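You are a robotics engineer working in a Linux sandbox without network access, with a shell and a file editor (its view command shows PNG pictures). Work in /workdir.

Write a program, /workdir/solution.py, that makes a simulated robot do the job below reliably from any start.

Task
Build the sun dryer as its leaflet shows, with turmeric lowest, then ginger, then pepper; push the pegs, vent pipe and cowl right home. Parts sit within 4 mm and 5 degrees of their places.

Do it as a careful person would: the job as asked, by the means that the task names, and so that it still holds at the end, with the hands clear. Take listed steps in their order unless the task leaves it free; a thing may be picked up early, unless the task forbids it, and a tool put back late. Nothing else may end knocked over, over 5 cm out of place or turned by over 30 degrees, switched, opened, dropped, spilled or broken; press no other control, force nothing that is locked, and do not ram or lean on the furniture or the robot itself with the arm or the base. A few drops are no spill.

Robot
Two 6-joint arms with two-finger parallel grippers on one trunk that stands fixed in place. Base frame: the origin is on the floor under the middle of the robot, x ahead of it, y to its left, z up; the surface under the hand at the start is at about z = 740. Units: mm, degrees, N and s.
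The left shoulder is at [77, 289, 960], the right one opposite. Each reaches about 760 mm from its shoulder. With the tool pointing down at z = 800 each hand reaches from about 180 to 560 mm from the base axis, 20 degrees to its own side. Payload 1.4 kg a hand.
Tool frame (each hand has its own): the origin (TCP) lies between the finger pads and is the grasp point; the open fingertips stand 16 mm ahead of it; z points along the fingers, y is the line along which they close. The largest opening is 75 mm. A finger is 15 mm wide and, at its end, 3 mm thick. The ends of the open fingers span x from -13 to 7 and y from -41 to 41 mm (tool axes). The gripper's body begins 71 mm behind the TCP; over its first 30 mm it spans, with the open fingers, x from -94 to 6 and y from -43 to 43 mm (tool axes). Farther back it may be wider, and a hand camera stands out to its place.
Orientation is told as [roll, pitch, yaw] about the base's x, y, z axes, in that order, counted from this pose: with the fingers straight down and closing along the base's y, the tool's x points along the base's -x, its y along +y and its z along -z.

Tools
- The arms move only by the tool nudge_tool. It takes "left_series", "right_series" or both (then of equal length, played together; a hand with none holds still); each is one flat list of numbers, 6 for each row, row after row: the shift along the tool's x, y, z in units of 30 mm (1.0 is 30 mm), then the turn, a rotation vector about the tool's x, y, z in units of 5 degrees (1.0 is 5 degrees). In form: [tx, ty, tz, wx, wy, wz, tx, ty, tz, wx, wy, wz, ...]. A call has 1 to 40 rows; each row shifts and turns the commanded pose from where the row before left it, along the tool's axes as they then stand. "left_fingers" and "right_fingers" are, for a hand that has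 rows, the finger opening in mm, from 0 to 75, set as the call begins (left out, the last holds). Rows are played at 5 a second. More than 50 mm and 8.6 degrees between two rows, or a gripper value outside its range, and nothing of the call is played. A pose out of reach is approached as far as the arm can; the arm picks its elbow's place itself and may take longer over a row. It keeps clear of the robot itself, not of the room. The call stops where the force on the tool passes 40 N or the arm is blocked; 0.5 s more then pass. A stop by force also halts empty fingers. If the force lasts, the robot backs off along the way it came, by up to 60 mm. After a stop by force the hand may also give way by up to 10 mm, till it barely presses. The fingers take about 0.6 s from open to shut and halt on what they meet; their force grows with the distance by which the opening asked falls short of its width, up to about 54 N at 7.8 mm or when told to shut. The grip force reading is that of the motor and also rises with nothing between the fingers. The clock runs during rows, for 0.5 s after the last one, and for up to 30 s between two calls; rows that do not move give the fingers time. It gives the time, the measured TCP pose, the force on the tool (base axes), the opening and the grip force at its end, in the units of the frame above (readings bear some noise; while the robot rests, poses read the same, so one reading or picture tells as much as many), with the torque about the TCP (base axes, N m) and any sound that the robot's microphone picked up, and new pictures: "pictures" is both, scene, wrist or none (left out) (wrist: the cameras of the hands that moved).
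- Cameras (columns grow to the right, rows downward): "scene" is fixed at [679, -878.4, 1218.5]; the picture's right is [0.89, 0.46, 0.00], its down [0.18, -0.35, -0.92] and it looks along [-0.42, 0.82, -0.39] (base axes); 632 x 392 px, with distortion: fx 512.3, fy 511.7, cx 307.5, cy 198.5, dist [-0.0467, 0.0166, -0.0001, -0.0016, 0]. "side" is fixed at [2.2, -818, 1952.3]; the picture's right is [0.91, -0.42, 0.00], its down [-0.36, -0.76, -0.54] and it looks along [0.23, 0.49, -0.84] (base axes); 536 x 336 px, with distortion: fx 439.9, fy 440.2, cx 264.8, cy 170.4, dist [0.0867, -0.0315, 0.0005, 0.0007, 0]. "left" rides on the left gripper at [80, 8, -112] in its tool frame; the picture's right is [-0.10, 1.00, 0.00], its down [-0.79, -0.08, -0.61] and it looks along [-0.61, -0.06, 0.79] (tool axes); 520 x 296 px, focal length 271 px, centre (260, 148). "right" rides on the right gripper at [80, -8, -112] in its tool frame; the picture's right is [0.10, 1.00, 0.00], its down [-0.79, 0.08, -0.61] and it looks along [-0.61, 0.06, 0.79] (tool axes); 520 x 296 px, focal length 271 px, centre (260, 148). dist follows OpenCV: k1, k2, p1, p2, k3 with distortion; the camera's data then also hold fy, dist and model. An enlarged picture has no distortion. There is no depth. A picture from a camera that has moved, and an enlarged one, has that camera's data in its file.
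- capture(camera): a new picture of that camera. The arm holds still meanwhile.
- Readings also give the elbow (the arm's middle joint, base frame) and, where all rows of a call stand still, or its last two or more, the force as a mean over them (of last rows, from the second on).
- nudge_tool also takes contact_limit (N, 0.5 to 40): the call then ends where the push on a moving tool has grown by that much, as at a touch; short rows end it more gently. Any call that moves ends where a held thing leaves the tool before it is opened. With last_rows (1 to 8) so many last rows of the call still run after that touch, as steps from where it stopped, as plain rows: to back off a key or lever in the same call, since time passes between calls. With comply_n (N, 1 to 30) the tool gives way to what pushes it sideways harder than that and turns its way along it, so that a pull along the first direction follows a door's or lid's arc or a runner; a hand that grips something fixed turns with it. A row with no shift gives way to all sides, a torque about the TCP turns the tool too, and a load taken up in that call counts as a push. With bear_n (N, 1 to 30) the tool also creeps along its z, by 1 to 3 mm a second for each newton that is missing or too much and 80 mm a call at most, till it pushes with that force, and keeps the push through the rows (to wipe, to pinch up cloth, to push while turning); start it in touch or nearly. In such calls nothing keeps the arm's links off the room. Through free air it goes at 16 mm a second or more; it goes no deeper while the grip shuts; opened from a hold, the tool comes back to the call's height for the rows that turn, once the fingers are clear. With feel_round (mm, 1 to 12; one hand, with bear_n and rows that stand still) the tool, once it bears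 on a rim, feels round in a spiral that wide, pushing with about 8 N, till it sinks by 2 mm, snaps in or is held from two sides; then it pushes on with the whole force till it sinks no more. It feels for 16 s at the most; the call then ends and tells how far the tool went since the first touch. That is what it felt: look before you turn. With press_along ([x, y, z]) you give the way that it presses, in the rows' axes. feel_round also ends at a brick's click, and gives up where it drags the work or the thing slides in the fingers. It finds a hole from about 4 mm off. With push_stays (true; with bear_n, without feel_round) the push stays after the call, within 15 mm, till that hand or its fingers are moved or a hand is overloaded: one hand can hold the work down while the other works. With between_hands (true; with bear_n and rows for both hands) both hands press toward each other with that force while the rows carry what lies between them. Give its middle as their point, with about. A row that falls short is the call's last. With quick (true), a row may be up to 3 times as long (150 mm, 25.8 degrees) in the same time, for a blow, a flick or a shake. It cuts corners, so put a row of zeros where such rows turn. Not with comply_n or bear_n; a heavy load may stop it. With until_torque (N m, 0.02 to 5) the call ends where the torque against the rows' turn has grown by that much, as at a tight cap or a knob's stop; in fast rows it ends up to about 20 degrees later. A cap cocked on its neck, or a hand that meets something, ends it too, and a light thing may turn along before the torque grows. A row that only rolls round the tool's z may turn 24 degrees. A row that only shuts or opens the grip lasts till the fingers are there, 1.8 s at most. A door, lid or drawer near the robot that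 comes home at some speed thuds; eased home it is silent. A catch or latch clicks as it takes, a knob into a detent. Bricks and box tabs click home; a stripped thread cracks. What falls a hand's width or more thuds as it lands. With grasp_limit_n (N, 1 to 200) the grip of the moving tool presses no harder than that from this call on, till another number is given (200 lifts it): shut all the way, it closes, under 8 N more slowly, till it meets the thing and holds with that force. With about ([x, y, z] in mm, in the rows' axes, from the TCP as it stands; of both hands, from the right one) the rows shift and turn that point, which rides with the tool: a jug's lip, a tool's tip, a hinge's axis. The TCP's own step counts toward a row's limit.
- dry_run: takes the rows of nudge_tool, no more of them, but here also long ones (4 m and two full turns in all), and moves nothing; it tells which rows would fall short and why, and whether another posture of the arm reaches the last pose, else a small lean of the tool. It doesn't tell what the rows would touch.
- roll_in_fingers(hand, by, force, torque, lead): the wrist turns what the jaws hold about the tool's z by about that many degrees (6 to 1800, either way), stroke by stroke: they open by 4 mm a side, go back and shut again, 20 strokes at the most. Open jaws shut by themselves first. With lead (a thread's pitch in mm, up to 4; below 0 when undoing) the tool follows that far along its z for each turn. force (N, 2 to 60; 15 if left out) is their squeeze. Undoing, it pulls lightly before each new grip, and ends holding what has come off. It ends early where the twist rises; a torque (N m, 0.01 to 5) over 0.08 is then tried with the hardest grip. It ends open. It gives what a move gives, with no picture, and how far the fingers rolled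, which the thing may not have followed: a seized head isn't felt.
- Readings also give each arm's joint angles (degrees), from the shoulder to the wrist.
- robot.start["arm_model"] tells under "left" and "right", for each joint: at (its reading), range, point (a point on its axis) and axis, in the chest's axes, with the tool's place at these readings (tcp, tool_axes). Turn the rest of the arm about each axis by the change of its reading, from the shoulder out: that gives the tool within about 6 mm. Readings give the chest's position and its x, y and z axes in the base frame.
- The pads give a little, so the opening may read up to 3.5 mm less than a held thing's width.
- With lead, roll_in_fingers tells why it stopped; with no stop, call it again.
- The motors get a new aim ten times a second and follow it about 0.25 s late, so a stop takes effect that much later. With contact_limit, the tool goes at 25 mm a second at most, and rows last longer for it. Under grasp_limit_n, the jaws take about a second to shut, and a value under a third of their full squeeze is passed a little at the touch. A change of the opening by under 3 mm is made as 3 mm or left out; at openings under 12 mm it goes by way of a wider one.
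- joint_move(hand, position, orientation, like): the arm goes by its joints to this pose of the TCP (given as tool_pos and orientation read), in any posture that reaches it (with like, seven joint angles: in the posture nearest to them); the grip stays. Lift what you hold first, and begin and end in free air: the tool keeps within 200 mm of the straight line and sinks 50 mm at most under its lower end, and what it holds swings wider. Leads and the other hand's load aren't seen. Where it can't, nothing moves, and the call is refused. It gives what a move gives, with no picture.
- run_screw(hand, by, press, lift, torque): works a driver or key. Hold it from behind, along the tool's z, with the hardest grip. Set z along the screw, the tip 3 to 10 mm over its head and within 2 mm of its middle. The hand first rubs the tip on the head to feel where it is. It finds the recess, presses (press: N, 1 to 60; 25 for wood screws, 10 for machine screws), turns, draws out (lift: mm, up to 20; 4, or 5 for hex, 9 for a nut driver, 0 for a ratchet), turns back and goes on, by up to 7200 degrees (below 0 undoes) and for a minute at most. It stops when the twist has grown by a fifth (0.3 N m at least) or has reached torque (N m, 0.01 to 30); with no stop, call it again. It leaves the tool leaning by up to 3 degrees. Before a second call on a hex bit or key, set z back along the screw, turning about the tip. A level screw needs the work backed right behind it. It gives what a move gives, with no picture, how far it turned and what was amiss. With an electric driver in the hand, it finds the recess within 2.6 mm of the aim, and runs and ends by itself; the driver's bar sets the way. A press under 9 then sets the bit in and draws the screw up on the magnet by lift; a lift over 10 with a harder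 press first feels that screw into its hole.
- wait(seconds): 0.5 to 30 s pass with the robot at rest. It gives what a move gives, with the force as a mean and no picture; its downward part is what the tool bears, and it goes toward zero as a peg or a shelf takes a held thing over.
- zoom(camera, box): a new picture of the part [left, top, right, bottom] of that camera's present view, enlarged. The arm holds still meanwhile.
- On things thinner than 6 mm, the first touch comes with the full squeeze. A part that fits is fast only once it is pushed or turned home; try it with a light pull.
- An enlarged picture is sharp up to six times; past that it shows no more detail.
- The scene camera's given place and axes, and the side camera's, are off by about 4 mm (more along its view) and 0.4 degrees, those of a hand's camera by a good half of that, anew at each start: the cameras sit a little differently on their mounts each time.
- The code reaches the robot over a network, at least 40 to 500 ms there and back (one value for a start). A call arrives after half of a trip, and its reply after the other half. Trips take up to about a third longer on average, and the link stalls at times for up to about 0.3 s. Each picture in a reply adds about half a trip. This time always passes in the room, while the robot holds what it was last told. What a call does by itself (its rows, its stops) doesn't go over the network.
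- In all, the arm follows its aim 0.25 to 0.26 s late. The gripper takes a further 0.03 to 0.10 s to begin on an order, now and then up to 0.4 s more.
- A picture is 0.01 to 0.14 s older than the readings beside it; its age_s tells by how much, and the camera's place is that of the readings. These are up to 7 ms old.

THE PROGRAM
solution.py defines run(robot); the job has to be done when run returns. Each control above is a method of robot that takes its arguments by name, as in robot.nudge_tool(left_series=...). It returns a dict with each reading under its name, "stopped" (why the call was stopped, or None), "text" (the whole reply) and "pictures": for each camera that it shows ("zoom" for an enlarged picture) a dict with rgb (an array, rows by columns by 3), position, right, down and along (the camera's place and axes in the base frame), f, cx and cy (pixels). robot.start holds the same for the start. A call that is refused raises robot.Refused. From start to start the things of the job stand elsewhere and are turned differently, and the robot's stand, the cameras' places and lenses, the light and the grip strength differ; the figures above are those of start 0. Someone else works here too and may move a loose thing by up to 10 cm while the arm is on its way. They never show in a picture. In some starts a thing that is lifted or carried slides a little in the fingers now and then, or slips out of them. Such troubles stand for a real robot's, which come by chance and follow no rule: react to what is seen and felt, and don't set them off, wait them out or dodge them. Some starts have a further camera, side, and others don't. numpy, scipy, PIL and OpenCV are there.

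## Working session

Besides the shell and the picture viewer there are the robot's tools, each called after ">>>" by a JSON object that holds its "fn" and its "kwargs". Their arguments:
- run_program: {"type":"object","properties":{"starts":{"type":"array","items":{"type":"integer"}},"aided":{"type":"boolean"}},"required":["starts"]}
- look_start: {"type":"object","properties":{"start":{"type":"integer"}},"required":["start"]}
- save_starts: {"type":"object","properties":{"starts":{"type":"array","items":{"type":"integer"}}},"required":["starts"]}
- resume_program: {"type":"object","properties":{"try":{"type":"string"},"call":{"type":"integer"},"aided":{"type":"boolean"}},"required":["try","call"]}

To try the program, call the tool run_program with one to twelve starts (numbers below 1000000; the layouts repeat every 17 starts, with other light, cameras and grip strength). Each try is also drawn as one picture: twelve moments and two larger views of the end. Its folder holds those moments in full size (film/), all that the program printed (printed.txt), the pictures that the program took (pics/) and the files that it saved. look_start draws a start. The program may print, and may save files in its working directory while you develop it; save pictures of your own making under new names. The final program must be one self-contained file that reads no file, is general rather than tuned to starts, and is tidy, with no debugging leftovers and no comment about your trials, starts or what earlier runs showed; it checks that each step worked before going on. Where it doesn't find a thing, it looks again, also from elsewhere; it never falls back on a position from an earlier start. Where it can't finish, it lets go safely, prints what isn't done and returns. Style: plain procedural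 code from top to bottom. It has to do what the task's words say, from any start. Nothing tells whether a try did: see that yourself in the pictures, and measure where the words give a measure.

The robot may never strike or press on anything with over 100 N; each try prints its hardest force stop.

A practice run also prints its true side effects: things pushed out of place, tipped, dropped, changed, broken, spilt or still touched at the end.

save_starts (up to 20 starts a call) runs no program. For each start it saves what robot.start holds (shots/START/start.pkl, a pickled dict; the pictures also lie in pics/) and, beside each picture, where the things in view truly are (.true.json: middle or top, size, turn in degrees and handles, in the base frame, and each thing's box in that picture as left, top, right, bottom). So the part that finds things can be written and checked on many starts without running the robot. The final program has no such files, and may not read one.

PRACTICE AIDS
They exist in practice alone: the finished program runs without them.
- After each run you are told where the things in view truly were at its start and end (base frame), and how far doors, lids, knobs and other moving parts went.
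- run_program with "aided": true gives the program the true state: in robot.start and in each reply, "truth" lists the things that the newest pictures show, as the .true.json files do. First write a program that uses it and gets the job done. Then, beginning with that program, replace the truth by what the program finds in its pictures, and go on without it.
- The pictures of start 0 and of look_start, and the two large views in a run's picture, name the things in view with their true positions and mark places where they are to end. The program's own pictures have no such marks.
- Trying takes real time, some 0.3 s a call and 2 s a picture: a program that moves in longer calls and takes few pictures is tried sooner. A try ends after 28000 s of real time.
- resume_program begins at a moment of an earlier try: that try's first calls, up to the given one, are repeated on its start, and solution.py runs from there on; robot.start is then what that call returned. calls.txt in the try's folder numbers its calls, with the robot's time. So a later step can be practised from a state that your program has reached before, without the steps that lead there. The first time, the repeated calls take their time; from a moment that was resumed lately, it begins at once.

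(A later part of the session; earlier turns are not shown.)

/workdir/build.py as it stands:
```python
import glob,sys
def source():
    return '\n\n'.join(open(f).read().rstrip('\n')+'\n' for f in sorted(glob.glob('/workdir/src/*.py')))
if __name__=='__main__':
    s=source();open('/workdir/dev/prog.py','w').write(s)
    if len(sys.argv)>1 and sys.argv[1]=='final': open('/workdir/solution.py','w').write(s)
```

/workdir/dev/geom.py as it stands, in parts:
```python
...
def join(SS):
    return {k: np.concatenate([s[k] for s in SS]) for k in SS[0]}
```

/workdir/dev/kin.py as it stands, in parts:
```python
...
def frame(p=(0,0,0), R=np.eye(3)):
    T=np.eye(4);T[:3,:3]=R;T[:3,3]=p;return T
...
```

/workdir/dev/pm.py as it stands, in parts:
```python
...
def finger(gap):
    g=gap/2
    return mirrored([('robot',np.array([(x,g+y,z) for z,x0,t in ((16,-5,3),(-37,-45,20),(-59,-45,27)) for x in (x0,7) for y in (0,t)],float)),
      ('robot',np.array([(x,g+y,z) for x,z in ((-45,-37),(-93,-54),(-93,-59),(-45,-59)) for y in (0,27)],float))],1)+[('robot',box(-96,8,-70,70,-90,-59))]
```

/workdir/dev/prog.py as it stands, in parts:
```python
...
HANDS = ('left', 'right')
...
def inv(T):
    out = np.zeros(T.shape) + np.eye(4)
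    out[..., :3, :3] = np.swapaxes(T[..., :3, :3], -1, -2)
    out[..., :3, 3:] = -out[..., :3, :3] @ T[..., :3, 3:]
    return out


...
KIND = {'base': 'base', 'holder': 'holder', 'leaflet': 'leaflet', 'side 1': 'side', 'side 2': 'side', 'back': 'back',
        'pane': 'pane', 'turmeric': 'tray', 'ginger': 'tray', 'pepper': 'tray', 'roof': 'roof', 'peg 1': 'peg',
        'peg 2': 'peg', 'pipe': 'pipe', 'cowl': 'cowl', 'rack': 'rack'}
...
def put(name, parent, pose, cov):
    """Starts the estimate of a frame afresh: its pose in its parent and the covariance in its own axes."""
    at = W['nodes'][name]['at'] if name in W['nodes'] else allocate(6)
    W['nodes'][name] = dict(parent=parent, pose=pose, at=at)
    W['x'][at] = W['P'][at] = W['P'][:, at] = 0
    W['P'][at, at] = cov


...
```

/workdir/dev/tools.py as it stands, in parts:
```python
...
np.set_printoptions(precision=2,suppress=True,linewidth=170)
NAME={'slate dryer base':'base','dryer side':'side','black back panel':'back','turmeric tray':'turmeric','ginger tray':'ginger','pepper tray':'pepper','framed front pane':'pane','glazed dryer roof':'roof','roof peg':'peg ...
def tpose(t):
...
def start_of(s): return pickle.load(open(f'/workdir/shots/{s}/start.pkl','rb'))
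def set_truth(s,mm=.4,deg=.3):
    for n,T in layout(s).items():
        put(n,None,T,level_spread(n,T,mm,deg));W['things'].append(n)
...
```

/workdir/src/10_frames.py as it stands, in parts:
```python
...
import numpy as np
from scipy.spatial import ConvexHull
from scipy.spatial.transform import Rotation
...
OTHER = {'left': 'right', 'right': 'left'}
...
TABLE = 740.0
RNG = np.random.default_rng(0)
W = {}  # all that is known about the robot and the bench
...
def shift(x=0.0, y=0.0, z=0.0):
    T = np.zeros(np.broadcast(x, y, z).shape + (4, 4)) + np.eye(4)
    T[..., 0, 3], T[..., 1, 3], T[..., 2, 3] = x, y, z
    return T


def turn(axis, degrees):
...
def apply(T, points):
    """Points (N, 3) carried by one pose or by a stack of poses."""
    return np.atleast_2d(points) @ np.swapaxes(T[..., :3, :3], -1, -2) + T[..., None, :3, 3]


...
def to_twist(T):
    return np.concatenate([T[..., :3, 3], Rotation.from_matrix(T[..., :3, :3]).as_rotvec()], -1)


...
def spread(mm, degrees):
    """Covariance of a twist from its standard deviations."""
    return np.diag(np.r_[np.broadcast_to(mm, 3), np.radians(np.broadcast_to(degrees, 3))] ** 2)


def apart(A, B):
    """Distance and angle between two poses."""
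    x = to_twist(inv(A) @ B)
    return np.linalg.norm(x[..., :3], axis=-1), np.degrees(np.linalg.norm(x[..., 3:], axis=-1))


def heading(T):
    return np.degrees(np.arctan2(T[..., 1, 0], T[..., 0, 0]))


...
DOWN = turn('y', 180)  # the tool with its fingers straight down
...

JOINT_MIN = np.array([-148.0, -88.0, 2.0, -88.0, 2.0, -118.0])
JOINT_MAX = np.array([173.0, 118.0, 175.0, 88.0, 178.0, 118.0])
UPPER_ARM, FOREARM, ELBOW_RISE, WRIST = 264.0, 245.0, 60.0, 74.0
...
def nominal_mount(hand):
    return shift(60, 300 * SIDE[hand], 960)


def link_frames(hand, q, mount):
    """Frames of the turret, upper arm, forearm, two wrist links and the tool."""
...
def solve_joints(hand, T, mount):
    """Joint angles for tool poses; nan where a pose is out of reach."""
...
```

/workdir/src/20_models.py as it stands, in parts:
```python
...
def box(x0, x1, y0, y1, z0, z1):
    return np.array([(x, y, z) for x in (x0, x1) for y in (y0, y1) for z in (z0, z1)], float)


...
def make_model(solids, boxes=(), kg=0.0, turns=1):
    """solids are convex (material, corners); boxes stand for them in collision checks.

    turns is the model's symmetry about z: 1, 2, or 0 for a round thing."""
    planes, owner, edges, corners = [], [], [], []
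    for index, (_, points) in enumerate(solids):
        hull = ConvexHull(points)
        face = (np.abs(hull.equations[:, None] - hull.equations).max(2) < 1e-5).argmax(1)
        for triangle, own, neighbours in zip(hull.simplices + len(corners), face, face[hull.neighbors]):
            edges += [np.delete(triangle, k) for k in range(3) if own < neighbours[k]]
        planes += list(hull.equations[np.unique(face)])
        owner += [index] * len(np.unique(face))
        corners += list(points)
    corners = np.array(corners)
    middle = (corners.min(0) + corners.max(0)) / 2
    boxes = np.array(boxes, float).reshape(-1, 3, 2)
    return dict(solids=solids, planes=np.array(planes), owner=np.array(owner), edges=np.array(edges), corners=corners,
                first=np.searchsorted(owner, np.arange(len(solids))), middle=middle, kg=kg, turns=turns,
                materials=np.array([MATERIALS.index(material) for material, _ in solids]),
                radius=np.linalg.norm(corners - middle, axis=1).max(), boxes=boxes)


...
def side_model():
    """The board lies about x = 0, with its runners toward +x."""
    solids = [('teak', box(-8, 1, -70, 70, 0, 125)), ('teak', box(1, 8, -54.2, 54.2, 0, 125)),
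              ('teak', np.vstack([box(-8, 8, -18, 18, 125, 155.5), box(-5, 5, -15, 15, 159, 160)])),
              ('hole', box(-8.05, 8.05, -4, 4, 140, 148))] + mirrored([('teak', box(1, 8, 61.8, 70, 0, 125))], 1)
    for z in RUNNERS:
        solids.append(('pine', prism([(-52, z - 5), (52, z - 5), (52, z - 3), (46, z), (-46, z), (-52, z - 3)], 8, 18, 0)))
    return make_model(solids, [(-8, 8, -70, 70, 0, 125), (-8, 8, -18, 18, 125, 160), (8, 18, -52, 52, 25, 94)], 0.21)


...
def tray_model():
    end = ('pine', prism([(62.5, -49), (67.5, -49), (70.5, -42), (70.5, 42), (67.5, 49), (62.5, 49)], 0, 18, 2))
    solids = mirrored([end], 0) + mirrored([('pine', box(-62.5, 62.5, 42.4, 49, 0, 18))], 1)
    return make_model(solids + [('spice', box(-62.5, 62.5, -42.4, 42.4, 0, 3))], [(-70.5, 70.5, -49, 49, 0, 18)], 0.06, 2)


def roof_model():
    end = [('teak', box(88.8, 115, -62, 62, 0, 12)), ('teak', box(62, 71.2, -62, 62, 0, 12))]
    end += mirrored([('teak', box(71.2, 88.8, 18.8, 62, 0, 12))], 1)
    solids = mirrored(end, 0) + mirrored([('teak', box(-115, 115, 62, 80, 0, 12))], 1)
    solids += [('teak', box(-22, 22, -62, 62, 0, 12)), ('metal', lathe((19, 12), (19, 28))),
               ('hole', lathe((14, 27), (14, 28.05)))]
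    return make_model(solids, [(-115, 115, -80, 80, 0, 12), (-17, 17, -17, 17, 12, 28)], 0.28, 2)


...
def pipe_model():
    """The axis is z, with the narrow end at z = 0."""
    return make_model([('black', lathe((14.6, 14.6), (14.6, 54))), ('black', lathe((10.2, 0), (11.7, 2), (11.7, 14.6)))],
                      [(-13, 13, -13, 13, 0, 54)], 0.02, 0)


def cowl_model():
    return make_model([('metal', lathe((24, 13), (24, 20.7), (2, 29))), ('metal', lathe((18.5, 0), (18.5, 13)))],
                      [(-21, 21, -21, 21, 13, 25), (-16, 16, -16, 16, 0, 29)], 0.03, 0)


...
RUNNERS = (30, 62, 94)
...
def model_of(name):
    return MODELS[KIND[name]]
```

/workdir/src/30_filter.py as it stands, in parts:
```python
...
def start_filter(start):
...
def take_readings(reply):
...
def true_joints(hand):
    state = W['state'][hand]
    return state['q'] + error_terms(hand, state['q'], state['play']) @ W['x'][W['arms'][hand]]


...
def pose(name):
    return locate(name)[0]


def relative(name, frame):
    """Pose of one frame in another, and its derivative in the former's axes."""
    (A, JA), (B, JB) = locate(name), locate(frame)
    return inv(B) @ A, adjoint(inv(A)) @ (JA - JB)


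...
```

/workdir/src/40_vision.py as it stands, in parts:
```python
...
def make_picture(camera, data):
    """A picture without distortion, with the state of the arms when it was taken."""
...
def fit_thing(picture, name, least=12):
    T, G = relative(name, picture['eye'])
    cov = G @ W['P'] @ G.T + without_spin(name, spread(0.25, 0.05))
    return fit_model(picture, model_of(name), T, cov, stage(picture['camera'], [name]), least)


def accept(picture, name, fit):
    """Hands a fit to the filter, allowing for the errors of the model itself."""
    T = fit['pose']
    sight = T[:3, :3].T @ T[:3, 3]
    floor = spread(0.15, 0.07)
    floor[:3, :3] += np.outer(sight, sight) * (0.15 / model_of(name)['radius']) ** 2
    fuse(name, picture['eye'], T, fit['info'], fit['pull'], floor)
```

```bash
cd /workdir && python3 - <<'E'
import re
s=open('src/20_models.py').read()
s=s.replace('''    """solids are convex (material, corners); boxes stand for them in collision checks.

    turns is the model's symmetry about z: 1, 2, or 0 for a round thing."""''','''    """solids are convex (material, corners); boxes (limits, then the radius of upright edges) serve collision checks.

    turns is the model's symmetry about z: 1, 2, or 0 for a round thing."""''')
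s=s.replace("boxes = np.array(boxes, float).reshape(-1, 3, 2)","boxes = np.array([(*limits, 0)[:7] for limits in boxes], float)")
s=s.replace("""    return make_model(solids + [('spice', box(-62.5, 62.5, -42.4, 42.4, 0, 3))], [(-70.5, 70.5, -49, 49, 0, 18)], 0.06, 2)""",
"""    boxes = [(-70.5, 70.5, -49, 49, 0, 6), (-70.5, 70.5, -49, -42.4, 0, 18), (-70.5, 70.5, 42.4, 49, 0, 18),
             (-70.5, -62.5, -49, 49, 0, 18), (62.5, 70.5, -49, 49, 0, 18)]
    return make_model(solids + [('spice', box(-62.5, 62.5, -42.4, 42.4, 0, 3))], boxes, 0.06, 2)""")
s=s.replace("(-17, 17, -17, 17, 12, 28)]","(-19, 19, -19, 19, 12, 28, 19)]")
s=s.replace("[(-13, 13, -13, 13, 0, 54)]","[(-14.6, 14.6, -14.6, 14.6, 0, 54, 14.6)]")
s=s.replace("[(-21, 21, -21, 21, 13, 25), (-16, 16, -16, 16, 0, 29)]","[(-24, 24, -24, 24, 13, 23, 24), (-18.5, 18.5, -18.5, 18.5, 0, 29, 18.5)]")
s=s.replace("[(-8, 8, -70, 70, 0, 125), (-8, 8, -18, 18, 125, 160), (8, 18, -52, 52, 25, 94)], 0.21)",
 "[(-8, 8, -70, 70, 0, 125), (-8, 8, -18, 18, 125, 160)]\n                      + [(8, 18, -52, 52, z - 5, z) for z in RUNNERS], 0.21)")
open('src/20_models.py','w').write(s)
s=open('src/10_frames.py').read()
s=s.replace("JOINT_MIN = np.array([-148.0, -88.0, 2.0, -88.0, 2.0, -118.0])\nJOINT_MAX = np.array([173.0, 118.0, 175.0, 88.0, 178.0, 118.0])",
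"JOINT_MIN = np.array([-100.0, -70.0, 24.0, -88.0, 8.0, -118.0])\nJOINT_MAX = np.array([125.0, 110.0, 170.0, 88.0, 172.0, 118.0])")
s=s.replace("from scipy.spatial import ConvexHull","from scipy.sparse.csgraph import dijkstra\nfrom scipy.spatial import ConvexHull")
open('src/10_frames.py','w').write(s)
E
cat > src/60_plan.py <<'E'
# ---------------------------------------------------------------- clearance

SLAB = (-90, 157, -425, 425, 783, 850)  # the shelf that the arms stand on
SLAB_MODEL = make_model([('robot', box(*SLAB))], [SLAB])
ROOM = [SLAB + (0,), (-200, 1000, -1500, 1500, 0, TABLE, 0), (850, 1000, -1500, 1500, 0, 2000, 0)]
ARM_BALLS = ((0, [(0, 0, -70, 50), (10, 0, -10, 55)]),
             (1, [(0, 0, z, 38) for z in (60, 110, 160, 210)] + [(0, 0, 264, 52)]),
             (2, [(x, 0, 60, 38) for x in (30, 75, 120, 165, 205)] + [(245, 0, 60, 46)]),
             (3, [(35, 0, 40, 40), (74, 0, 40, 44)]),
             (5, [(-44, 0, -170, 38), (-44, 0, -135, 34), (-44, 0, -105, 36), (-76, 0, -100, 20), (86, 0, -122, 27)]
              + [(x, 0, -123, 15) for x in (-5, 13, 31, 49, 67)]))
PARK = np.array([-35.0, -10, 85, 70, 90, 0])
TRAVEL_ROOM = 16.0
JOINT_WEIGHTS = np.array([1, 1, 1, 0.6, 0.5, 0.35])


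def arm_balls(hand, q):
    """Centres and radii of the balls that stand for an arm, down to its gripper's body."""
    frames = link_frames(hand, q, pose('mount ' + hand))
    centres = [apply(frames[link], np.array(balls)[:, :3]) for link, balls in ARM_BALLS]
    return np.concatenate(centres, -2), np.array([ball[3] for _, balls in ARM_BALLS for ball in balls], float)


def gripper_balls(gap):
    """Balls (x, y, z, radius) that stand for the fingers and their guide, in the tool's frame."""
    balls = [(-60, 13, -52, 13), (-83, 13, -60, 12)]
    for z in (14.5, 10, 4, -3, -11, -20, -31, -47):
        front, radius = np.interp(z, (-37, 16), (-45, -5)), np.interp(z, (-59, -37, 16), (27, 20, 3)) / 2
        balls += [(x, radius, z, radius) for x in np.linspace(front + radius, 7 - radius, 3)]
    balls = np.array(balls) + (0, gap / 2, 0, 0)
    guide = [(x, y, -76, 19) for x in (-80, -56, -32, -8) for y in (12, 34 + gap / 4)]
    balls = np.vstack([balls, guide])
    return np.vstack([balls, balls * (1, -1, 1, 1)])


def load_balls(name, T):
    """Small balls over the outline of a thing that has the pose T."""
    points = []
    for limits in model_of(name)['boxes']:
        low, high, inset = limits[0:6:2] + 3, limits[1:6:2] - 3, 0.2 * limits[6] * np.array([1, 1, 0])
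        points += itertools.product(*[np.linspace(a, b, int(np.ceil(max(b - a - 5, 0) / 26)) + 1)
                                      for a, b in zip(low + inset, high - inset)])
    return np.column_stack([apply(T, points), np.full(len(points), 3.0)])


def thing_boxes(name, T):
    return [(T, limits, 0.0) for limits in model_of(name)['boxes']]


def obstacles(hand, leave_out=(), other_arm=True):
    """What a hand must keep clear of, as (frame, limits, padding)."""
    found = [(np.eye(4), np.array(limits, float), 0.0) for limits in ROOM + W.get('unseen', [])]
    for name in W['things']:
        if name not in leave_out:
            found += thing_boxes(name, pose(name))
    other = OTHER[hand]
    q = true_joints(other) if other_arm else PARK
    centres, radii = arm_balls(other, q)
    found += [(shift(*centre), np.zeros(7), radius + 15) for centre, radius in zip(centres, radii)]
    tool = link_frames(other, q, pose('mount ' + other))[5]
    return found + [(tool, np.array([-90, 5, -55, 55, -90, 10, 0.0]), 15.0)]


def gaps_to(centres, radii, boxes):
    """For each set of balls (N, K, 3), the least distance to the boxes, up to 40 mm."""
    least = np.full(len(centres), 40.0)
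    if not len(centres):
        return least
    centres = centres.astype(np.float32)
    low, high = centres.min(0) - radii[:, None] - 40, centres.max(0) + radii[:, None] + 40
    for T, limits, padding in boxes:
        half = (limits[1:6:2] - limits[0:6:2]) / 2
        middle, extent = apply(T, limits[0:6:2] + half)[0], np.abs(T[:3, :3]) @ half + padding
        near = ((low < middle + extent) & (high > middle - extent)).all(1)
        if near.any():
            beyond = np.abs((centres[:, near] - middle.astype(np.float32)) @ T[:3, :3].astype(np.float32))
            beyond = np.maximum(beyond - (half - limits[6] * np.array([1, 1, 0])).astype(np.float32), 0)
            across = np.maximum(np.hypot(beyond[..., 0], beyond[..., 1]) - limits[6], 0)
            least = np.minimum(least, (np.hypot(across, beyond[..., 2]) - radii[near]).min(1) - padding)
    return least


def joints_for(hand, T):
    return solve_joints(hand, T, pose('mount ' + hand))


def tool_at(hand, q):
    return link_frames(hand, q, pose('mount ' + hand))[5]


def joint_room(hand, q):
    """Degrees to the nearest joint limit; negative out of reach."""
    both = np.stack([q, q - W['x'][W['arms'][hand]][:6]])
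    return np.nan_to_num(np.minimum(both - JOINT_MIN, JOINT_MAX - both).min(-1).min(0), nan=-99)


def clearance(hand, q, balls, boxes):
    """Least distance (mm) of an arm, with the given balls on its tool, from the boxes and from itself."""
    result = np.full(len(q), -99.0)
    reached = np.flatnonzero(joint_room(hand, q) > 0)
    for part in np.array_split(reached, len(reached) // 400 + 1):
        arm, radii = arm_balls(hand, q[part])
        centres = np.concatenate([arm, apply(tool_at(hand, q[part]), balls[:, :3])], 1)
        radii = np.r_[radii + 3, balls[:, 3]]
        outer = np.r_[19, np.arange(25, len(radii), 5)]
        own = np.linalg.norm(centres[:, outer, None] - arm[:, None, :12], axis=-1) - radii[outer, None] - radii[:12]
        result[part] = np.minimum(gaps_to(centres[:, 2:], radii[2:], boxes), own.min((1, 2), initial=40))
    return result


# ---------------------------------------------------------------- paths

def leg_is_free(hand, a, b, ends, balls, boxes, upright):
    """Whether the straight way in joint space is clear; near the path's ends less room is asked for."""
    q = np.linspace(a, b, int(np.linalg.norm((b - a) * JOINT_WEIGHTS) / 1.2) + 3)
    tool = tool_at(hand, q)
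    if upright is not None and (tool[:, 2, :3] @ upright).min() < np.cos(np.radians(9)):
        return False
    need = np.min([room - 0.7 + 0.12 * np.linalg.norm(tool[:, :3, 3] - at, axis=1) for at, room in ends], 0)
    return (clearance(hand, q, balls, boxes) > np.minimum(need, TRAVEL_ROOM)).all()


def sample_stops(hand, start, goal, upright, count, wide):
    """Joint angles for possible stops on the way: above both ends, and scattered between them."""
    ends = tool_at(hand, np.array([start, goal]))
    raised = (shift(z=np.array([15, 30, 50, 75, 100, 130, 160.0]))[:, None] @ ends).reshape(-1, 4, 4)
    T = tool_at(hand, start + (goal - start) * np.clip(RNG.uniform(-0.4, 1.4, (count, 1)), 0, 1))
    size = wide * RNG.uniform(0.2, 1, (count, 1))
    if upright is None:
        lean = RNG.normal(0, 0.3, (count, 3)) * size
    else:
        lean = np.cross(T[:, :3, :3] @ upright, (0, 0, 1))
    T[:, :3, :3] = (turn('z', RNG.normal(0, 25, count) * size[:, 0])[:, :3, :3] @ Rotation.from_rotvec(lean).as_matrix()
                    @ T[:, :3, :3])
    T[:, :3, 3] += np.column_stack([RNG.normal(0, 70, (count, 2)), RNG.uniform(-20, 220, count)]) * size
    return joints_for(hand, np.concatenate([raised, T]))


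def find_path(hand, start, goal, balls, boxes, upright=None):
    """Joint angles of the stops of a clear way, or None. upright is a tool direction that has to stay up."""
    rooms = clearance(hand, np.array([start, goal]), balls, boxes)
    ends = list(zip(tool_at(hand, np.array([start, goal]))[:, :3, 3], rooms))
    if leg_is_free(hand, start, goal, ends, balls, boxes, upright):
        return [start, goal]
    for count, wide in ((120, 1.0), (300, 1.0), (400, 1.6)):
        stops = sample_stops(hand, start, goal, upright, count, wide)
        room = clearance(hand, stops, balls, boxes)
        keep = (room > TRAVEL_ROOM + 6) | ((np.arange(len(stops)) < 14) & (room > rooms.min() - 1))
        stops = np.vstack([start, goal, stops[keep & (joint_room(hand, stops) > 1)][:130]])
        lengths = np.linalg.norm((stops[:, None] - stops) * JOINT_WEIGHTS, axis=2) + 12
        lengths[0, 1] = lengths[1, 0] = np.inf
        free, failures = set(), np.zeros(len(stops))
        for _ in range(120):
            total, before = dijkstra(lengths + 3 * (failures[:, None] + failures), indices=1, return_predecessors=True)
            if np.isinf(total[0]):
                break
            route = [0]
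            while route[-1] != 1:
                route.append(before[route[-1]])
            for a, b in zip(route, route[1:]):
                if (a, b) not in free and not leg_is_free(hand, stops[a], stops[b], ends, balls, boxes, upright):
                    lengths[a, b] = lengths[b, a] = np.inf
                    failures[[a, b]] += 1
                    break
                free.add((a, b))
            else:
                return list(stops[route])
    return None


# ---------------------------------------------------------------- grasps

def grasp_table(points, across, tilts, width, play, bite=10):
    """Tool poses on a thing: the fingers close along its axis `across`, lean about it and reach `bite` past a point.

    Each point comes with a cost; play is the room beside each open finger."""
    poses, costs = [], []
    for (x, y, z, cost), tilt, flip in itertools.product(points, tilts, (0, 180)):
        poses.append(shift(x, y, z) @ turn('z', 90 * (across == 'x')) @ turn('y', tilt) @ turn('z', flip) @ DOWN
                     @ shift(z=bite - 16))
        costs.append(cost + abs(tilt) / 30)
    return dict(poses=np.array(poses), costs=np.array(costs), width=width, play=play)


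PANEL_GRASPS = grasp_table([(x, 0, 124 - depth, abs(x) / 10 + cost) for x in (-54, -36, -18, 0, 18, 36, 54)
                            for depth, cost in ((8, 0), (4, 2), (0, 5))], 'y', range(-84, 85, 6), 6, 4)
GRASPS = {
    'side': grasp_table([(0, 0, 146, 0), (0, -8, 146, 1), (0, 8, 146, 1), (0, -40, 113, 6), (0, 40, 113, 6)],
                        'x', range(-90, 91, 5), 16, 7),
    'back': PANEL_GRASPS, 'pane': PANEL_GRASPS,
    'tray': grasp_table([(x, -45.7, z, abs(x) / 15 + (z - 12) / 2) for x in range(-48, 49, 12) for z in (12, 14)],
                        'y', range(-48, 49, 6), 6.6, 4, 4),
    'roof': grasp_table([(0, 0, z, z - 20) for z in (20, 22, 24)], 'y', range(0, 46, 5), 38, 7, 6),
    'peg': grasp_table([(-10, 0, z, z) for z in (0, 1.5, 3)], 'y', range(-60, 61, 10), 14, 6, 4.5),
    'pipe': grasp_table([(0, 0, z, abs(z - 40) / 4) for z in (34, 40, 45)], 'y', range(0, 91, 5), 29.2, 7, 7),
    'cowl': grasp_table([(0, 0, 17, 0)], 'y', range(0, 66, 5), 48, 7, 8)}
SPINS = turn('z', np.arange(0, 360, 15.0))
ALIKE = {'side': np.eye(4)[None], 'back': SPINS[::12], 'pane': SPINS[::12], 'tray': SPINS[::12], 'roof': SPINS[::12],
         'peg': turn('x', np.arange(0, 360, 90.0)), 'pipe': SPINS, 'cowl': SPINS}
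GRASPS['roof'].update(poses=(SPINS[:12, None] @ GRASPS['roof']['poses']).reshape(-1, 4, 4),
                      costs=np.tile(GRASPS['roof']['costs'], 12))
E
python3 build.py && python3 -c "
import sys;sys.path.insert(0,'dev')
from tools import *
print({k:len(v['poses']) for k,v in GRASPS.items()}, len(gripper_balls(20)),{n:len(load_balls(n,np.eye(4))) for n in ('side 1','back','ginger','roof','peg 1','pipe','cowl')})"
```

```text
{'side': 370, 'back': 1218, 'pane': 1218, 'tray': 612, 'roof': 720, 'peg': 78, 'pipe': 114, 'cowl': 28} 68 {'side 1': 95, 'back': 42, 'ginger': 74, 'roof': 148, 'peg 1': 10, 'pipe': 12, 'cowl': 17}
```

```bash
cd /workdir && cat > src/65_sites.py <<'E'
# ---------------------------------------------------------------- where things are taken and set

SEATS = {'side': [shift(-80, 0, 20), turn('z', 180) @ shift(-80, 0, 20)], 'back': [shift(0, 58, 20)],
         'pane': [shift(0, -58, 20)], 'turmeric': [shift(z=50)], 'ginger': [shift(z=82)], 'pepper': [shift(z=114)],
         'roof': [shift(z=145)], 'peg': [shift(-88, 0, 164), turn('z', 180) @ shift(-88, 0, 164)],
         'pipe': [shift(z=158.4)], 'cowl': [shift(z=199.4)]}
# Offsets from the seat, in its own axes: the way in of the part, and the way out of the empty hand.
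WAYS_IN = {'side': [(0, 0, 32)], 'back': [(0, 0, 137), (0, 0, 90), (0, 0, 45)], 'pane': [(0, 0, 137), (0, 0, 90), (0, 0, 45)],
           'tray': [(0, -132, 3), (0, -90, 3), (0, -45, 3), (0, 0, 3)], 'roof': [(0, 0, 46), (0, 0, 23)],
           'peg': [(-36, 0, 16), (-36, 0, 1), (-18, 0, 1)], 'pipe': [(0, 0, 26)], 'cowl': [(0, 0, 26)]}
WAYS_OUT = {'tray': [(0, 0, 18), (0, -35, 18), (0, -70, 18)]}
RISE = [(0, 0, 18), (0, 0, 42)]


def bench_site(T):
    """A place on the bench or in the holder, with the offsets that a hand passes with and without the thing."""
    return dict(pose=T, loaded=np.array([(0, 0, 48.0), (0, 0, 20)]), empty=np.array(RISE, float))


def seat_site(name, seat):
    T = pose('base') @ seat
    return dict(pose=T, seat=seat, loaded=np.array(WAYS_IN[KIND[name]]) @ T[:3, :3].T,
                empty=np.array(WAYS_OUT.get(KIND[name], RISE)) @ T[:3, :3].T)


def free_seats(name, front):
    seats = [front @ seat for seat in SEATS.get(name, SEATS.get(KIND[name]))]
    taken = [seat for other, seat in W['seated'].items() if other != name and KIND[other] == KIND[name]]
    return [seat for seat in seats if not any(apart(seat, other)[0] < 10 for other in taken)]


def reach_at(hand, name, site, grasps):
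    """Joint angles along a site's ways for each like pose of the thing and each grasp, and the room they leave."""
    offsets = np.vstack([np.zeros(3), site['empty'], site['loaded']])
    q = joints_for(hand, shift(*offsets.T)[:, None, None] @ (site['pose'] @ ALIKE[KIND[name]][:, None] @ grasps))
    return q, joint_room(hand, q).min(0)


def rate_grasps(hand, name, site, grasps, boxes, least=0.8):
    """Cost, by like pose and grasp, of handling a thing at a site; infinite where it can't be done."""
    table = GRASPS[KIND[name]]
    q, room = reach_at(hand, name, site, grasps)
    gaps = np.where(room > 1.5, 40.0, -99.0)
    for k in range(len(q)):
        empty, alive = k <= len(site['empty']), gaps > least
        balls = gripper_balls(table['width'] + 2 * table['play'] * empty)
        gaps[alive] = np.minimum(gaps[alive], clearance(hand, q[k][alive], balls,
                                                        boxes + (thing_boxes(name, site['pose']) if empty else [])))
    return np.where(gaps > least, 50 / (np.maximum(room, 0) + 2) + 12 / (np.maximum(gaps - least, 0) + 1), np.inf)


def transfers(hand, name, source, targets, boxes):
    """The ways in which one hand can bring a thing from a site to one of others, the best first."""
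    table = GRASPS[KIND[name]]
    plans = []
    reached = reach_at(hand, name, source, table['poses'])[1].max(0) > 1.5
    for target in targets:
        index = np.flatnonzero(reached)
        setting = rate_grasps(hand, name, target, table['poses'][index], boxes).min(0, initial=np.inf)
        index, setting = index[np.isfinite(setting)], setting[np.isfinite(setting)]
        taking = rate_grasps(hand, name, source, table['poses'][index], boxes)
        costs = table['costs'][index] + setting + taking.min(0, initial=np.inf)
        for k in np.argsort(costs)[:min(6, np.isfinite(costs).sum())]:
            plans.append(dict(cost=costs[k], hand=hand, target=target,
                              grasp=ALIKE[KIND[name]][taking[:, k].argmin()] @ table['poses'][index[k]]))
    return sorted(plans, key=lambda plan: plan['cost'])
E
python3 build.py && cat > dev/t_plan.py <<'E'
from tools import *
ORDER=['side 1','side 2','back','turmeric','ginger','pepper','pane','roof','peg 1','peg 2','pipe','cowl']
def setup(s,dx=0):
    W.clear();start_filter(start_of(s));set_truth(s);W['seated']={}
    for h in HANDS: W['x'][W['nodes']['mount '+h]['at']][0]=dx
for s in map(int,sys.argv[1:]):
  for fr in (0,180):
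    setup(s);t=time.time();out=[]
    for n in ORDER:
        seats=free_seats(n,turn('z',fr));P=[]
        for h in HANDS: P+=transfers(h,n,bench_site(pose(n)),[seat_site(n,x) for x in seats],obstacles(h,[n],False))[:1]
        P.sort(key=lambda p:p['cost'])
        seat=P[0]['target']['seat'] if P else seats[0]
        out.append(f"{n[:3]}:"+(f"{P[0]['hand'][0].upper()}{P[0]['cost']:.0f}" if P else '---'))
        W['seated'][n]=seat;put(n,'base',seat,spread(.3,.1))
    print(s,fr,' '.join(out),f'{time.time()-t:.1f}s',flush=True)
E
cd dev && (python3 t_plan.py 0 1 2 3 4 5 6 7 8 > /tmp/a.txt & python3 t_plan.py 9 10 11 12 13 14 15 16 > /tmp/b.txt; wait; cat /tmp/a.txt /tmp/b.txt)
```

```text
0 0 sid:R7 sid:R6 bac:R10 tur:--- gin:L13 pep:L14 pan:R21 roo:R13 peg:R15 peg:--- pip:L10 cow:L7 1.0s
0 180 sid:R7 sid:R6 bac:R9 tur:R19 gin:--- pep:--- pan:R22 roo:R13 peg:R15 peg:--- pip:L10 cow:L7 0.9s
1 0 sid:R7 sid:R7 bac:R9 tur:--- gin:--- pep:--- pan:R21 roo:R13 peg:--- peg:--- pip:--- cow:L7 0.6s
1 180 sid:R7 sid:R7 bac:R9 tur:R14 gin:L18 pep:L22 pan:R21 roo:R13 peg:--- peg:--- pip:--- cow:L7 0.7s
2 0 sid:R7 sid:R6 bac:R12 tur:L17 gin:L12 pep:L12 pan:R21 roo:L14 peg:L17 peg:--- pip:L9 cow:L6 0.8s
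2 180 sid:R7 sid:R6 bac:R9 tur:--- gin:--- pep:--- pan:R22 roo:L14 peg:L17 peg:--- pip:L9 cow:L6 0.7s
3 0 sid:R7 sid:R9 bac:R9 tur:R12 gin:R24 pep:R31 pan:R21 roo:R13 peg:--- peg:--- pip:L11 cow:L7 0.8s
3 180 sid:R7 sid:R9 bac:R9 tur:L16 gin:R15 pep:L19 pan:R21 roo:R13 peg:--- peg:--- pip:L11 cow:L7 0.9s
4 0 sid:R6 sid:R6 bac:R11 tur:--- gin:R13 pep:L17 pan:R22 roo:R13 peg:--- peg:--- pip:L18 cow:L7 0.9s
4 180 sid:R6 sid:R6 bac:R10 tur:--- gin:--- pep:--- pan:R22 roo:R13 peg:--- peg:--- pip:L18 cow:L7 0.8s
5 0 sid:R7 sid:R8 bac:R9 tur:L14 gin:L14 pep:L20 pan:R21 roo:R14 peg:R16 peg:--- pip:L10 cow:L7 0.9s
5 180 sid:R7 sid:R8 bac:R10 tur:R13 gin:--- pep:--- pan:R22 roo:R14 peg:R16 peg:--- pip:L10 cow:L7 0.8s
6 0 sid:R6 sid:R7 bac:R11 tur:R13 gin:R30 pep:--- pan:R21 roo:R13 peg:--- peg:--- pip:R14 cow:L7 0.8s
6 180 sid:R6 sid:R7 bac:R9 tur:L18 gin:L20 pep:L20 pan:R22 roo:R13 peg:--- peg:--- pip:R14 cow:L7 0.8s
7 0 sid:R6 sid:R7 bac:R9 tur:L18 gin:L19 pep:L20 pan:R21 roo:R14 peg:--- peg:L15 pip:R9 cow:R7 0.9s
7 180 sid:R6 sid:R7 bac:R9 tur:R13 gin:R24 pep:--- pan:R21 roo:R14 peg:--- peg:--- pip:R9 cow:R7 0.8s
8 0 sid:R16 sid:--- bac:R9 tur:R13 gin:R19 pep:R16 pan:R21 roo:R13 peg:--- peg:--- pip:L16 cow:R8 0.7s
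8 180 sid:R16 sid:--- bac:R9 tur:R12 gin:R13 pep:R28 pan:R21 roo:R13 peg:--- peg:--- pip:L16 cow:R8 0.7s
9 0 sid:R6 sid:R6 bac:R14 tur:--- gin:L15 pep:L17 pan:R22 roo:R12 peg:R17 peg:--- pip:--- cow:R7 1.0s
9 180 sid:R6 sid:R6 bac:R11 tur:R23 gin:--- pep:--- pan:R24 roo:R12 peg:R17 peg:--- pip:--- cow:R7 0.9s
10 0 sid:R8 sid:--- bac:R9 tur:--- gin:--- pep:--- pan:R21 roo:R14 peg:--- peg:--- pip:L10 cow:L6 0.6s
10 180 sid:R8 sid:--- bac:R9 tur:L13 gin:L13 pep:L16 pan:R20 roo:R14 peg:--- peg:--- pip:L10 cow:L6 0.7s
11 0 sid:R6 sid:R6 bac:R15 tur:R12 gin:R13 pep:L22 pan:R22 roo:R13 peg:--- peg:R14 pip:--- cow:R7 0.8s
11 180 sid:R6 sid:R6 bac:R11 tur:--- gin:--- pep:--- pan:R25 roo:R13 peg:--- peg:L16 pip:--- cow:R7 0.7s
12 0 sid:R6 sid:R7 bac:R10 tur:R12 gin:R18 pep:--- pan:R22 roo:R13 peg:--- peg:--- pip:L16 cow:L7 0.8s
12 180 sid:R6 sid:R7 bac:R9 tur:L14 gin:L15 pep:R23 pan:R22 roo:R13 peg:--- peg:L16 pip:L16 cow:L7 0.9s
13 0 sid:R6 sid:R7 bac:--- tur:R12 gin:R13 pep:L26 pan:R34 roo:R13 peg:L16 peg:R18 pip:--- cow:L11 0.7s
13 180 sid:R6 sid:R7 bac:R17 tur:--- gin:--- pep:--- pan:--- roo:R13 peg:L16 peg:R18 pip:--- cow:L11 0.6s
14 0 sid:R7 sid:R6 bac:R10 tur:L13 gin:L13 pep:L12 pan:R21 roo:L14 peg:L14 peg:--- pip:--- cow:L6 0.8s
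14 180 sid:R7 sid:R6 bac:R9 tur:--- gin:--- pep:--- pan:R22 roo:L14 peg:L14 peg:--- pip:--- cow:L6 0.7s
15 0 sid:R7 sid:R6 bac:R10 tur:--- gin:--- pep:--- pan:R23 roo:L14 peg:--- peg:--- pip:L11 cow:L7 0.6s
15 180 sid:R7 sid:R6 bac:R23 tur:L13 gin:L14 pep:L14 pan:R22 roo:L14 peg:--- peg:--- pip:L11 cow:L7 0.7s
16 0 sid:R7 sid:R7 bac:R10 tur:--- gin:L13 pep:L12 pan:R21 roo:R13 peg:--- peg:--- pip:--- cow:L6 1.0s
16 180 sid:R7 sid:R7 bac:R9 tur:--- gin:--- pep:--- pan:R22 roo:R13 peg:--- peg:--- pip:--- cow:L6 0.9s
```

```bash
cd /workdir/dev && cat > t_peg.py <<'E'
from tools import *
ORDER=['side 1','side 2','back','turmeric','ginger','pepper','pane','roof']
for s in range(17):
    W.clear();start_filter(start_of(s));set_truth(s);W['seated']={}
    for n in ORDER:
        seat=free_seats(n,np.eye(4))[0];W['seated'][n]=seat;put(n,'base',seat,spread(.3,.1))
    G=GRASPS['peg']['poses'];out=[]
    for seat in SEATS['peg']:
        site=seat_site('peg 1',seat);o=f"hole({site['pose'][0,3]:.0f},{site['pose'][1,3]:.0f},{heading(site['pose']):.0f})"
        for h in HANDS:
            room=reach_at(h,'peg 1',site,G)[1][0];c=rate_grasps(h,'peg 1',site,G,obstacles(h,['peg 1'],False))[0]
            t=np.repeat(np.arange(-60,61,10),2);t=np.tile(t,3)
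            f=lambda m:f"{t[m].min()}..{t[m].max()}" if m.any() else '-'
            o+=f" {h[0]}:reach {f(room>1.5)} ok {f(np.isfinite(c))}"
        out.append(o)
    print(s,' | '.join(out))
E
python3 t_peg.py
```

```text
0 hole(413,-2,-98) l:reach -60..0 ok -60..0 r:reach 20..60 ok - | hole(389,-176,82) l:reach 50..60 ok - r:reach -60..10 ok -60..0
1 hole(453,-162,69) l:reach - ok - r:reach -60..0 ok -60..-30 | hole(517,2,-111) l:reach - ok - r:reach 40..60 ok -
2 hole(452,114,-93) l:reach -60..0 ok -60..0 r:reach 50..60 ok - | hole(442,-62,87) l:reach 40..60 ok - r:reach -60..-10 ok -60..-10
3 hole(365,-126,0) l:reach -60..-20 ok -60..-20 r:reach -60..0 ok -60..-30 | hole(541,-126,180) l:reach - ok - r:reach 30..60 ok -
4 hole(435,-46,-97) l:reach -60..-20 ok -60..-20 r:reach 10..60 ok - | hole(413,-220,83) l:reach 60..60 ok - r:reach -60..20 ok -60..0
5 hole(536,-76,178) l:reach 60..60 ok - r:reach 30..60 ok - | hole(360,-70,-2) l:reach -60..-20 ok -60..-30 r:reach -60..0 ok -60..-30
6 hole(394,-79,-34) l:reach -60..-20 ok -60..-30 r:reach -60..10 ok -60..0 | hole(540,-177,146) l:reach - ok - r:reach 30..60 ok -
7 hole(560,-146,167) l:reach - ok - r:reach 30..60 ok - | hole(388,-106,-13) l:reach -60..-30 ok -60..-30 r:reach -60..0 ok -60..-30
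8 hole(392,-229,26) l:reach - ok - r:reach -60..0 ok -60..-30 | hole(550,-151,-154) l:reach - ok - r:reach 30..60 ok -
9 hole(391,-62,-87) l:reach -60..-20 ok -60..-30 r:reach 0..60 ok 0..0 | hole(401,-238,93) l:reach 60..60 ok - r:reach -50..40 ok -50..0
10 hole(387,-39,24) l:reach -60..-10 ok -60..-10 r:reach -60..-10 ok -60..-30 | hole(547,33,-156) l:reach 50..60 ok - r:reach 50..60 ok -
11 hole(446,-67,-90) l:reach -60..-30 ok -60..-30 r:reach 10..60 ok - | hole(446,-243,90) l:reach - ok - r:reach -50..30 ok -50..0
12 hole(338,-86,-19) l:reach -60..-10 ok -60..-30 r:reach -60..10 ok -60..0 | hole(504,-144,161) l:reach 60..60 ok - r:reach 20..60 ok -
13 hole(471,-85,-84) l:reach -60..-40 ok -60..-40 r:reach 10..60 ok - | hole(489,-261,96) l:reach - ok - r:reach -20..30 ok -20..0
14 hole(435,96,-93) l:reach -60..10 ok -60..0 r:reach 40..60 ok - | hole(425,-80,87) l:reach 40..60 ok - r:reach -60..0 ok -60..-10
15 hole(491,-86,91) l:reach 50..60 ok - r:reach -60..-10 ok -60..-10 | hole(487,90,-89) l:reach -60..-10 ok -60..-10 r:reach 50..60 ok -
16 hole(392,63,-86) l:reach -60..0 ok -60..-30 r:reach 30..60 ok - | hole(404,-113,94) l:reach 40..60 ok - r:reach -60..10 ok -60..0
```

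>>> {"fn": "save_starts", "kwargs": {"starts": [27,44,30,47]}}

```text
shots/27: start.pkl, pics/000_scene.true.json, pics/000_right.true.json, pics/000_left.true.json, pics/000_side.true.json
shots/44: start.pkl, pics/000_scene.true.json, pics/000_right.true.json, pics/000_left.true.json, pics/000_side.true.json
shots/30: start.pkl, pics/000_scene.true.json, pics/000_right.true.json, pics/000_left.true.json, pics/000_side.true.json
shots/47: start.pkl, pics/000_scene.true.json, pics/000_right.true.json, pics/000_left.true.json, pics/000_side.true.json
```

```bash
cd /workdir/dev && cat > t_cal.py <<'E'
from tools import *
for s in (0,3,10):
    W.clear();st=start_of(s);start_filter(st);set_truth(s,.5,.4)
    log=pickle.load(open(f'/workdir/runs/009_start{s}/cal.pkl','rb'));t=time.time();cnt={h:0 for h in HANDS}
    for e in log:
        h=e['h'];cnt[h]+=1
        if cnt[h]>14: continue
        take_readings(e['r']);pic=make_picture(h,e['pic']);o=[]
        for n in ('base','roof','ginger','turmeric','pepper','side 1','back'):
            f=fit_thing(pic,n,40)
            if f:
                d=apart(relative(n,pic['eye'])[0],f['pose'])
                o.append(f"{n[:3]} {f['match']:.2f} w{f['width']:.1f} d{d[0]:.1f}")
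                if f['match']>.65: accept(pic,n,f)
        if s==10: print(h,'; '.join(o))
    for h in HANDS: print(s,h,W['x'][W['arms'][h]],to_twist(inv(nominal_mount(h))@pose('mount '+h))*[1,1,1,57,57,57],time.time()-t)
E
python3 t_cal.py
```

```text
0 left [ 0.17  0.15  0.   -3.27  0.49 -0.35  0.03 -0.    0.28  0.47  0.45  0.14  0.11] [-13.41   0.21   1.86   0.21  -0.79  -0.  ] 1.4480695724487305
0 right [ 0.4   0.05 -0.08 -0.96  1.11  2.31  0.03  0.01  0.31  0.42  0.47  0.11  0.14] [-3.32 -1.31 -0.13  0.12 -0.75  0.  ] 1.4485681056976318
3 left [-0.54 -0.17 -0.35 -3.1  -2.41 -1.38  0.04  0.01  0.37  0.27  0.52  0.1   0.11] [-12.62   3.33   2.52   0.14  -0.21   0.01] 1.529172420501709
3 right [ 0.32 -0.27 -0.51  5.94  1.17 -1.56  0.05  0.01  0.35  0.32  0.48  0.13  0.09] [22.62  3.09 -8.4  -0.28 -0.57  0.  ] 1.529545545578003
left bas 0.94 w17.6 d12.8; sid 1.00 w0.8 d0.3
left bas 0.95 w1.5 d2.8; gin 0.95 w0.7 d1.7; tur 0.94 w0.7 d1.0; pep 1.00 w0.5 d1.0
left bas 0.96 w1.4 d2.9; roo 0.94 w0.6 d1.1; sid 0.89 w0.3 d0.3; bac 1.00 w0.3 d0.7
left bas 0.99 w1.2 d1.0; roo 0.96 w0.3 d0.2; sid 0.98 w0.4 d0.5
left bas 0.99 w1.0 d2.4; gin 0.91 w0.5 d1.2; pep 0.99 w0.4 d1.2; sid 0.85 w0.3 d0.3
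left roo 0.92 w0.8 d3.1; bac 0.94 w0.5 d0.4
left bas 0.96 w0.5 d0.4; roo 0.94 w0.3 d0.3; sid 0.86 w0.2 d0.1
left bas 0.98 w0.7 d0.6; roo 0.98 w0.4 d0.3; gin 1.00 w0.5 d0.4; sid 0.88 w0.2 d0.2
left bas 0.91 w0.4 d0.5; roo 0.89 w0.4 d1.2; gin 0.93 w0.2 d0.3; tur 0.98 w0.3 d0.8; pep 0.99 w0.3 d0.3
left bas 0.99 w0.6 d0.2; gin 0.88 w0.4 d0.5; tur 0.94 w0.5 d0.8; pep 0.98 w0.2 d0.3
left bas 0.97 w0.5 d0.6; gin 0.98 w0.3 d0.2
left bas 0.99 w0.5 d0.5; roo 0.99 w0.4 d0.7; sid 0.82 w0.3 d0.3
left bas 0.99 w0.6 d0.6; sid 0.86 w0.3 d0.5; bac 0.82 w0.3 d0.2
left bas 0.96 w0.5 d0.7; gin 0.95 w0.3 d0.2; sid 0.92 w0.2 d0.1
right bas 0.90 w15.0 d10.3; roo 0.93 w7.6 d8.0; sid 0.81 w0.7 d0.5; bac 0.93 w0.5 d0.1
right bas 0.98 w2.7 d3.1; sid 0.85 w0.7 d1.8; bac 0.94 w0.5 d0.5
right bas 0.99 w1.4 d1.9; sid 0.89 w0.5 d0.3; bac 0.92 w0.4 d0.4
right bas 0.92 w0.5 d0.7; roo 0.92 w0.4 d0.3; sid 0.88 w0.2 d0.1; bac 0.93 w0.3 d0.4
right roo 0.89 w0.9 d1.1; bac 0.94 w0.5 d0.2
right bas 0.96 w1.0 d2.6; gin 0.90 w0.3 d0.3; tur 0.93 w0.2 d0.3
right bas 0.95 w0.7 d1.4; gin 0.96 w0.3 d0.7; sid 0.81 w0.3 d0.1; bac 0.98 w0.3 d0.5
right bas 0.98 w0.8 d0.7; roo 0.91 w0.4 d0.8; sid 0.88 w0.2 d0.1; bac 0.88 w0.2 d0.4
right bas 0.98 w0.5 d1.2; roo 0.92 w0.4 d0.7; sid 0.86 w0.3 d0.5; bac 0.98 w0.3 d0.1
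right bas 0.98 w0.5 d0.4; sid 0.84 w0.2 d0.2; bac 0.97 w0.3 d0.3
right bas 0.98 w0.5 d1.0; gin 0.95 w0.3 d0.1; tur 0.97 w0.3 d0.2; pep 0.97 w0.2 d0.1; sid 0.68 w0.3 d0.2; bac 0.95 w0.4 d0.2
right sid 0.85 w0.7 d0.3; bac 0.98 w0.3 d0.4
right roo 0.96 w0.5 d0.5; bac 0.91 w0.4 d0.4
right bas 0.99 w0.6 d0.4; gin 0.99 w0.4 d0.1; sid 0.83 w0.4 d0.2
10 left [-0.27  0.39 -0.22 -1.81 -0.73  1.53  0.03  0.02  0.32  0.44  0.49  0.12  0.09] [-8.55  1.47  0.55  0.2  -1.02  0.  ] 1.3562231063842773
10 right [ 0.25  0.09 -0.06  0.86  0.4   1.22  0.04  0.03  0.39  0.51  0.49  0.1   0.12] [ 4.94 -2.15 -0.75  0.04 -0.91  0.  ] 1.3565673828125
```

```bash
cd /workdir && python3 - <<'E'
import sys;sys.path.insert(0,'dev')
from tools import *
for s in (10,27,44,13,30,47):
    th={}
    for f in sorted(glob.glob(f'/workdir/shots/{s}/pics/*.true.json')):
        for t in json.load(open(f))['things']:
            if t['name'] in NAME: th[(NAME[t['name']],tuple(t['centre']))]=t
    st=start_of(s)
    print(s,list(st['pictures']),np.round(st['pictures']['scene']['position']),st['chest position'],st['left_tool_pos'],st['right_tool_pos'],[(k[0],k[1],t['yaw']) for k,t in th.items() if k[0] in('base','roof','holder','pipe')])
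E
```

```text
10 ['scene', 'right', 'left', 'side'] [ -59. 1282. 1315.] [0.0, -0.0, 960.1] [282.7, 177.1, 1020.5] [287.7, -417.2, 965.7] [('base', (467.0, -3.0, 760.0), 24.0), ('roof', (300.0, -329.0, 754.0), 94.0), ('pipe', (576.0, 185.0, 754.0), -75.0), ('holder', (585.0, -270.0, 756.0), -80.0)]
27 ['scene', 'right', 'left', 'side'] [ -95.  916. 1159.] [0.2, 0.1, 960.0] [351.7, 284.2, 967.7] [290.1, -420.0, 966.2] [('base', (467.0, -3.0, 760.0), 24.0), ('roof', (300.0, -329.0, 754.0), 94.0), ('pipe', (576.0, 185.0, 754.0), -75.0), ('holder', (585.0, -270.0, 756.0), -80.0)]
44 ['scene', 'right', 'left', 'side'] [ -65.  934. 1150.] [0.0, 0.3, 959.8] [314.1, 238.5, 967.5] [287.7, -417.2, 965.3] [('base', (467.0, -3.0, 760.0), 24.0), ('roof', (300.0, -329.0, 754.0), 94.0), ('pipe', (576.0, 185.0, 754.0), -75.0), ('holder', (585.0, -270.0, 756.0), -80.0)]
13 ['scene', 'right', 'left', 'side'] [  612. -1029.  1174.] [-0.0, -0.0, 959.9] [285.2, 423.7, 961.7] [228.5, -494.5, 963.4] [('base', (480.0, -173.0, 760.0), -84.0), ('roof', (386.0, -447.0, 754.0), -80.0), ('pipe', (565.0, 11.0, 754.0), -173.0)]
30 ['scene', 'right', 'left', 'side'] [-118. -970. 1095.] [0.0, -0.0, 959.9] [267.3, 55.4, 962.9] [333.3, -252.3, 1010.0] [('base', (480.0, -173.0, 760.0), -84.0), ('roof', (386.0, -447.0, 754.0), -80.0), ('pipe', (565.0, 11.0, 754.0), -173.0), ('holder', (583.0, -471.0, 756.0), -84.0)]
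47 ['scene', 'right', 'left', 'side'] [ 289.  876. 1159.] [-0.1, -0.1, 960.0] [315.5, 104.8, 962.8] [229.0, -493.2, 1023.5] [('base', (480.0, -173.0, 760.0), -84.0), ('roof', (386.0, -447.0, 754.0), -80.0), ('pipe', (565.0, 11.0, 754.0), -173.0), ('holder', (583.0, -471.0, 756.0), -84.0)]
```

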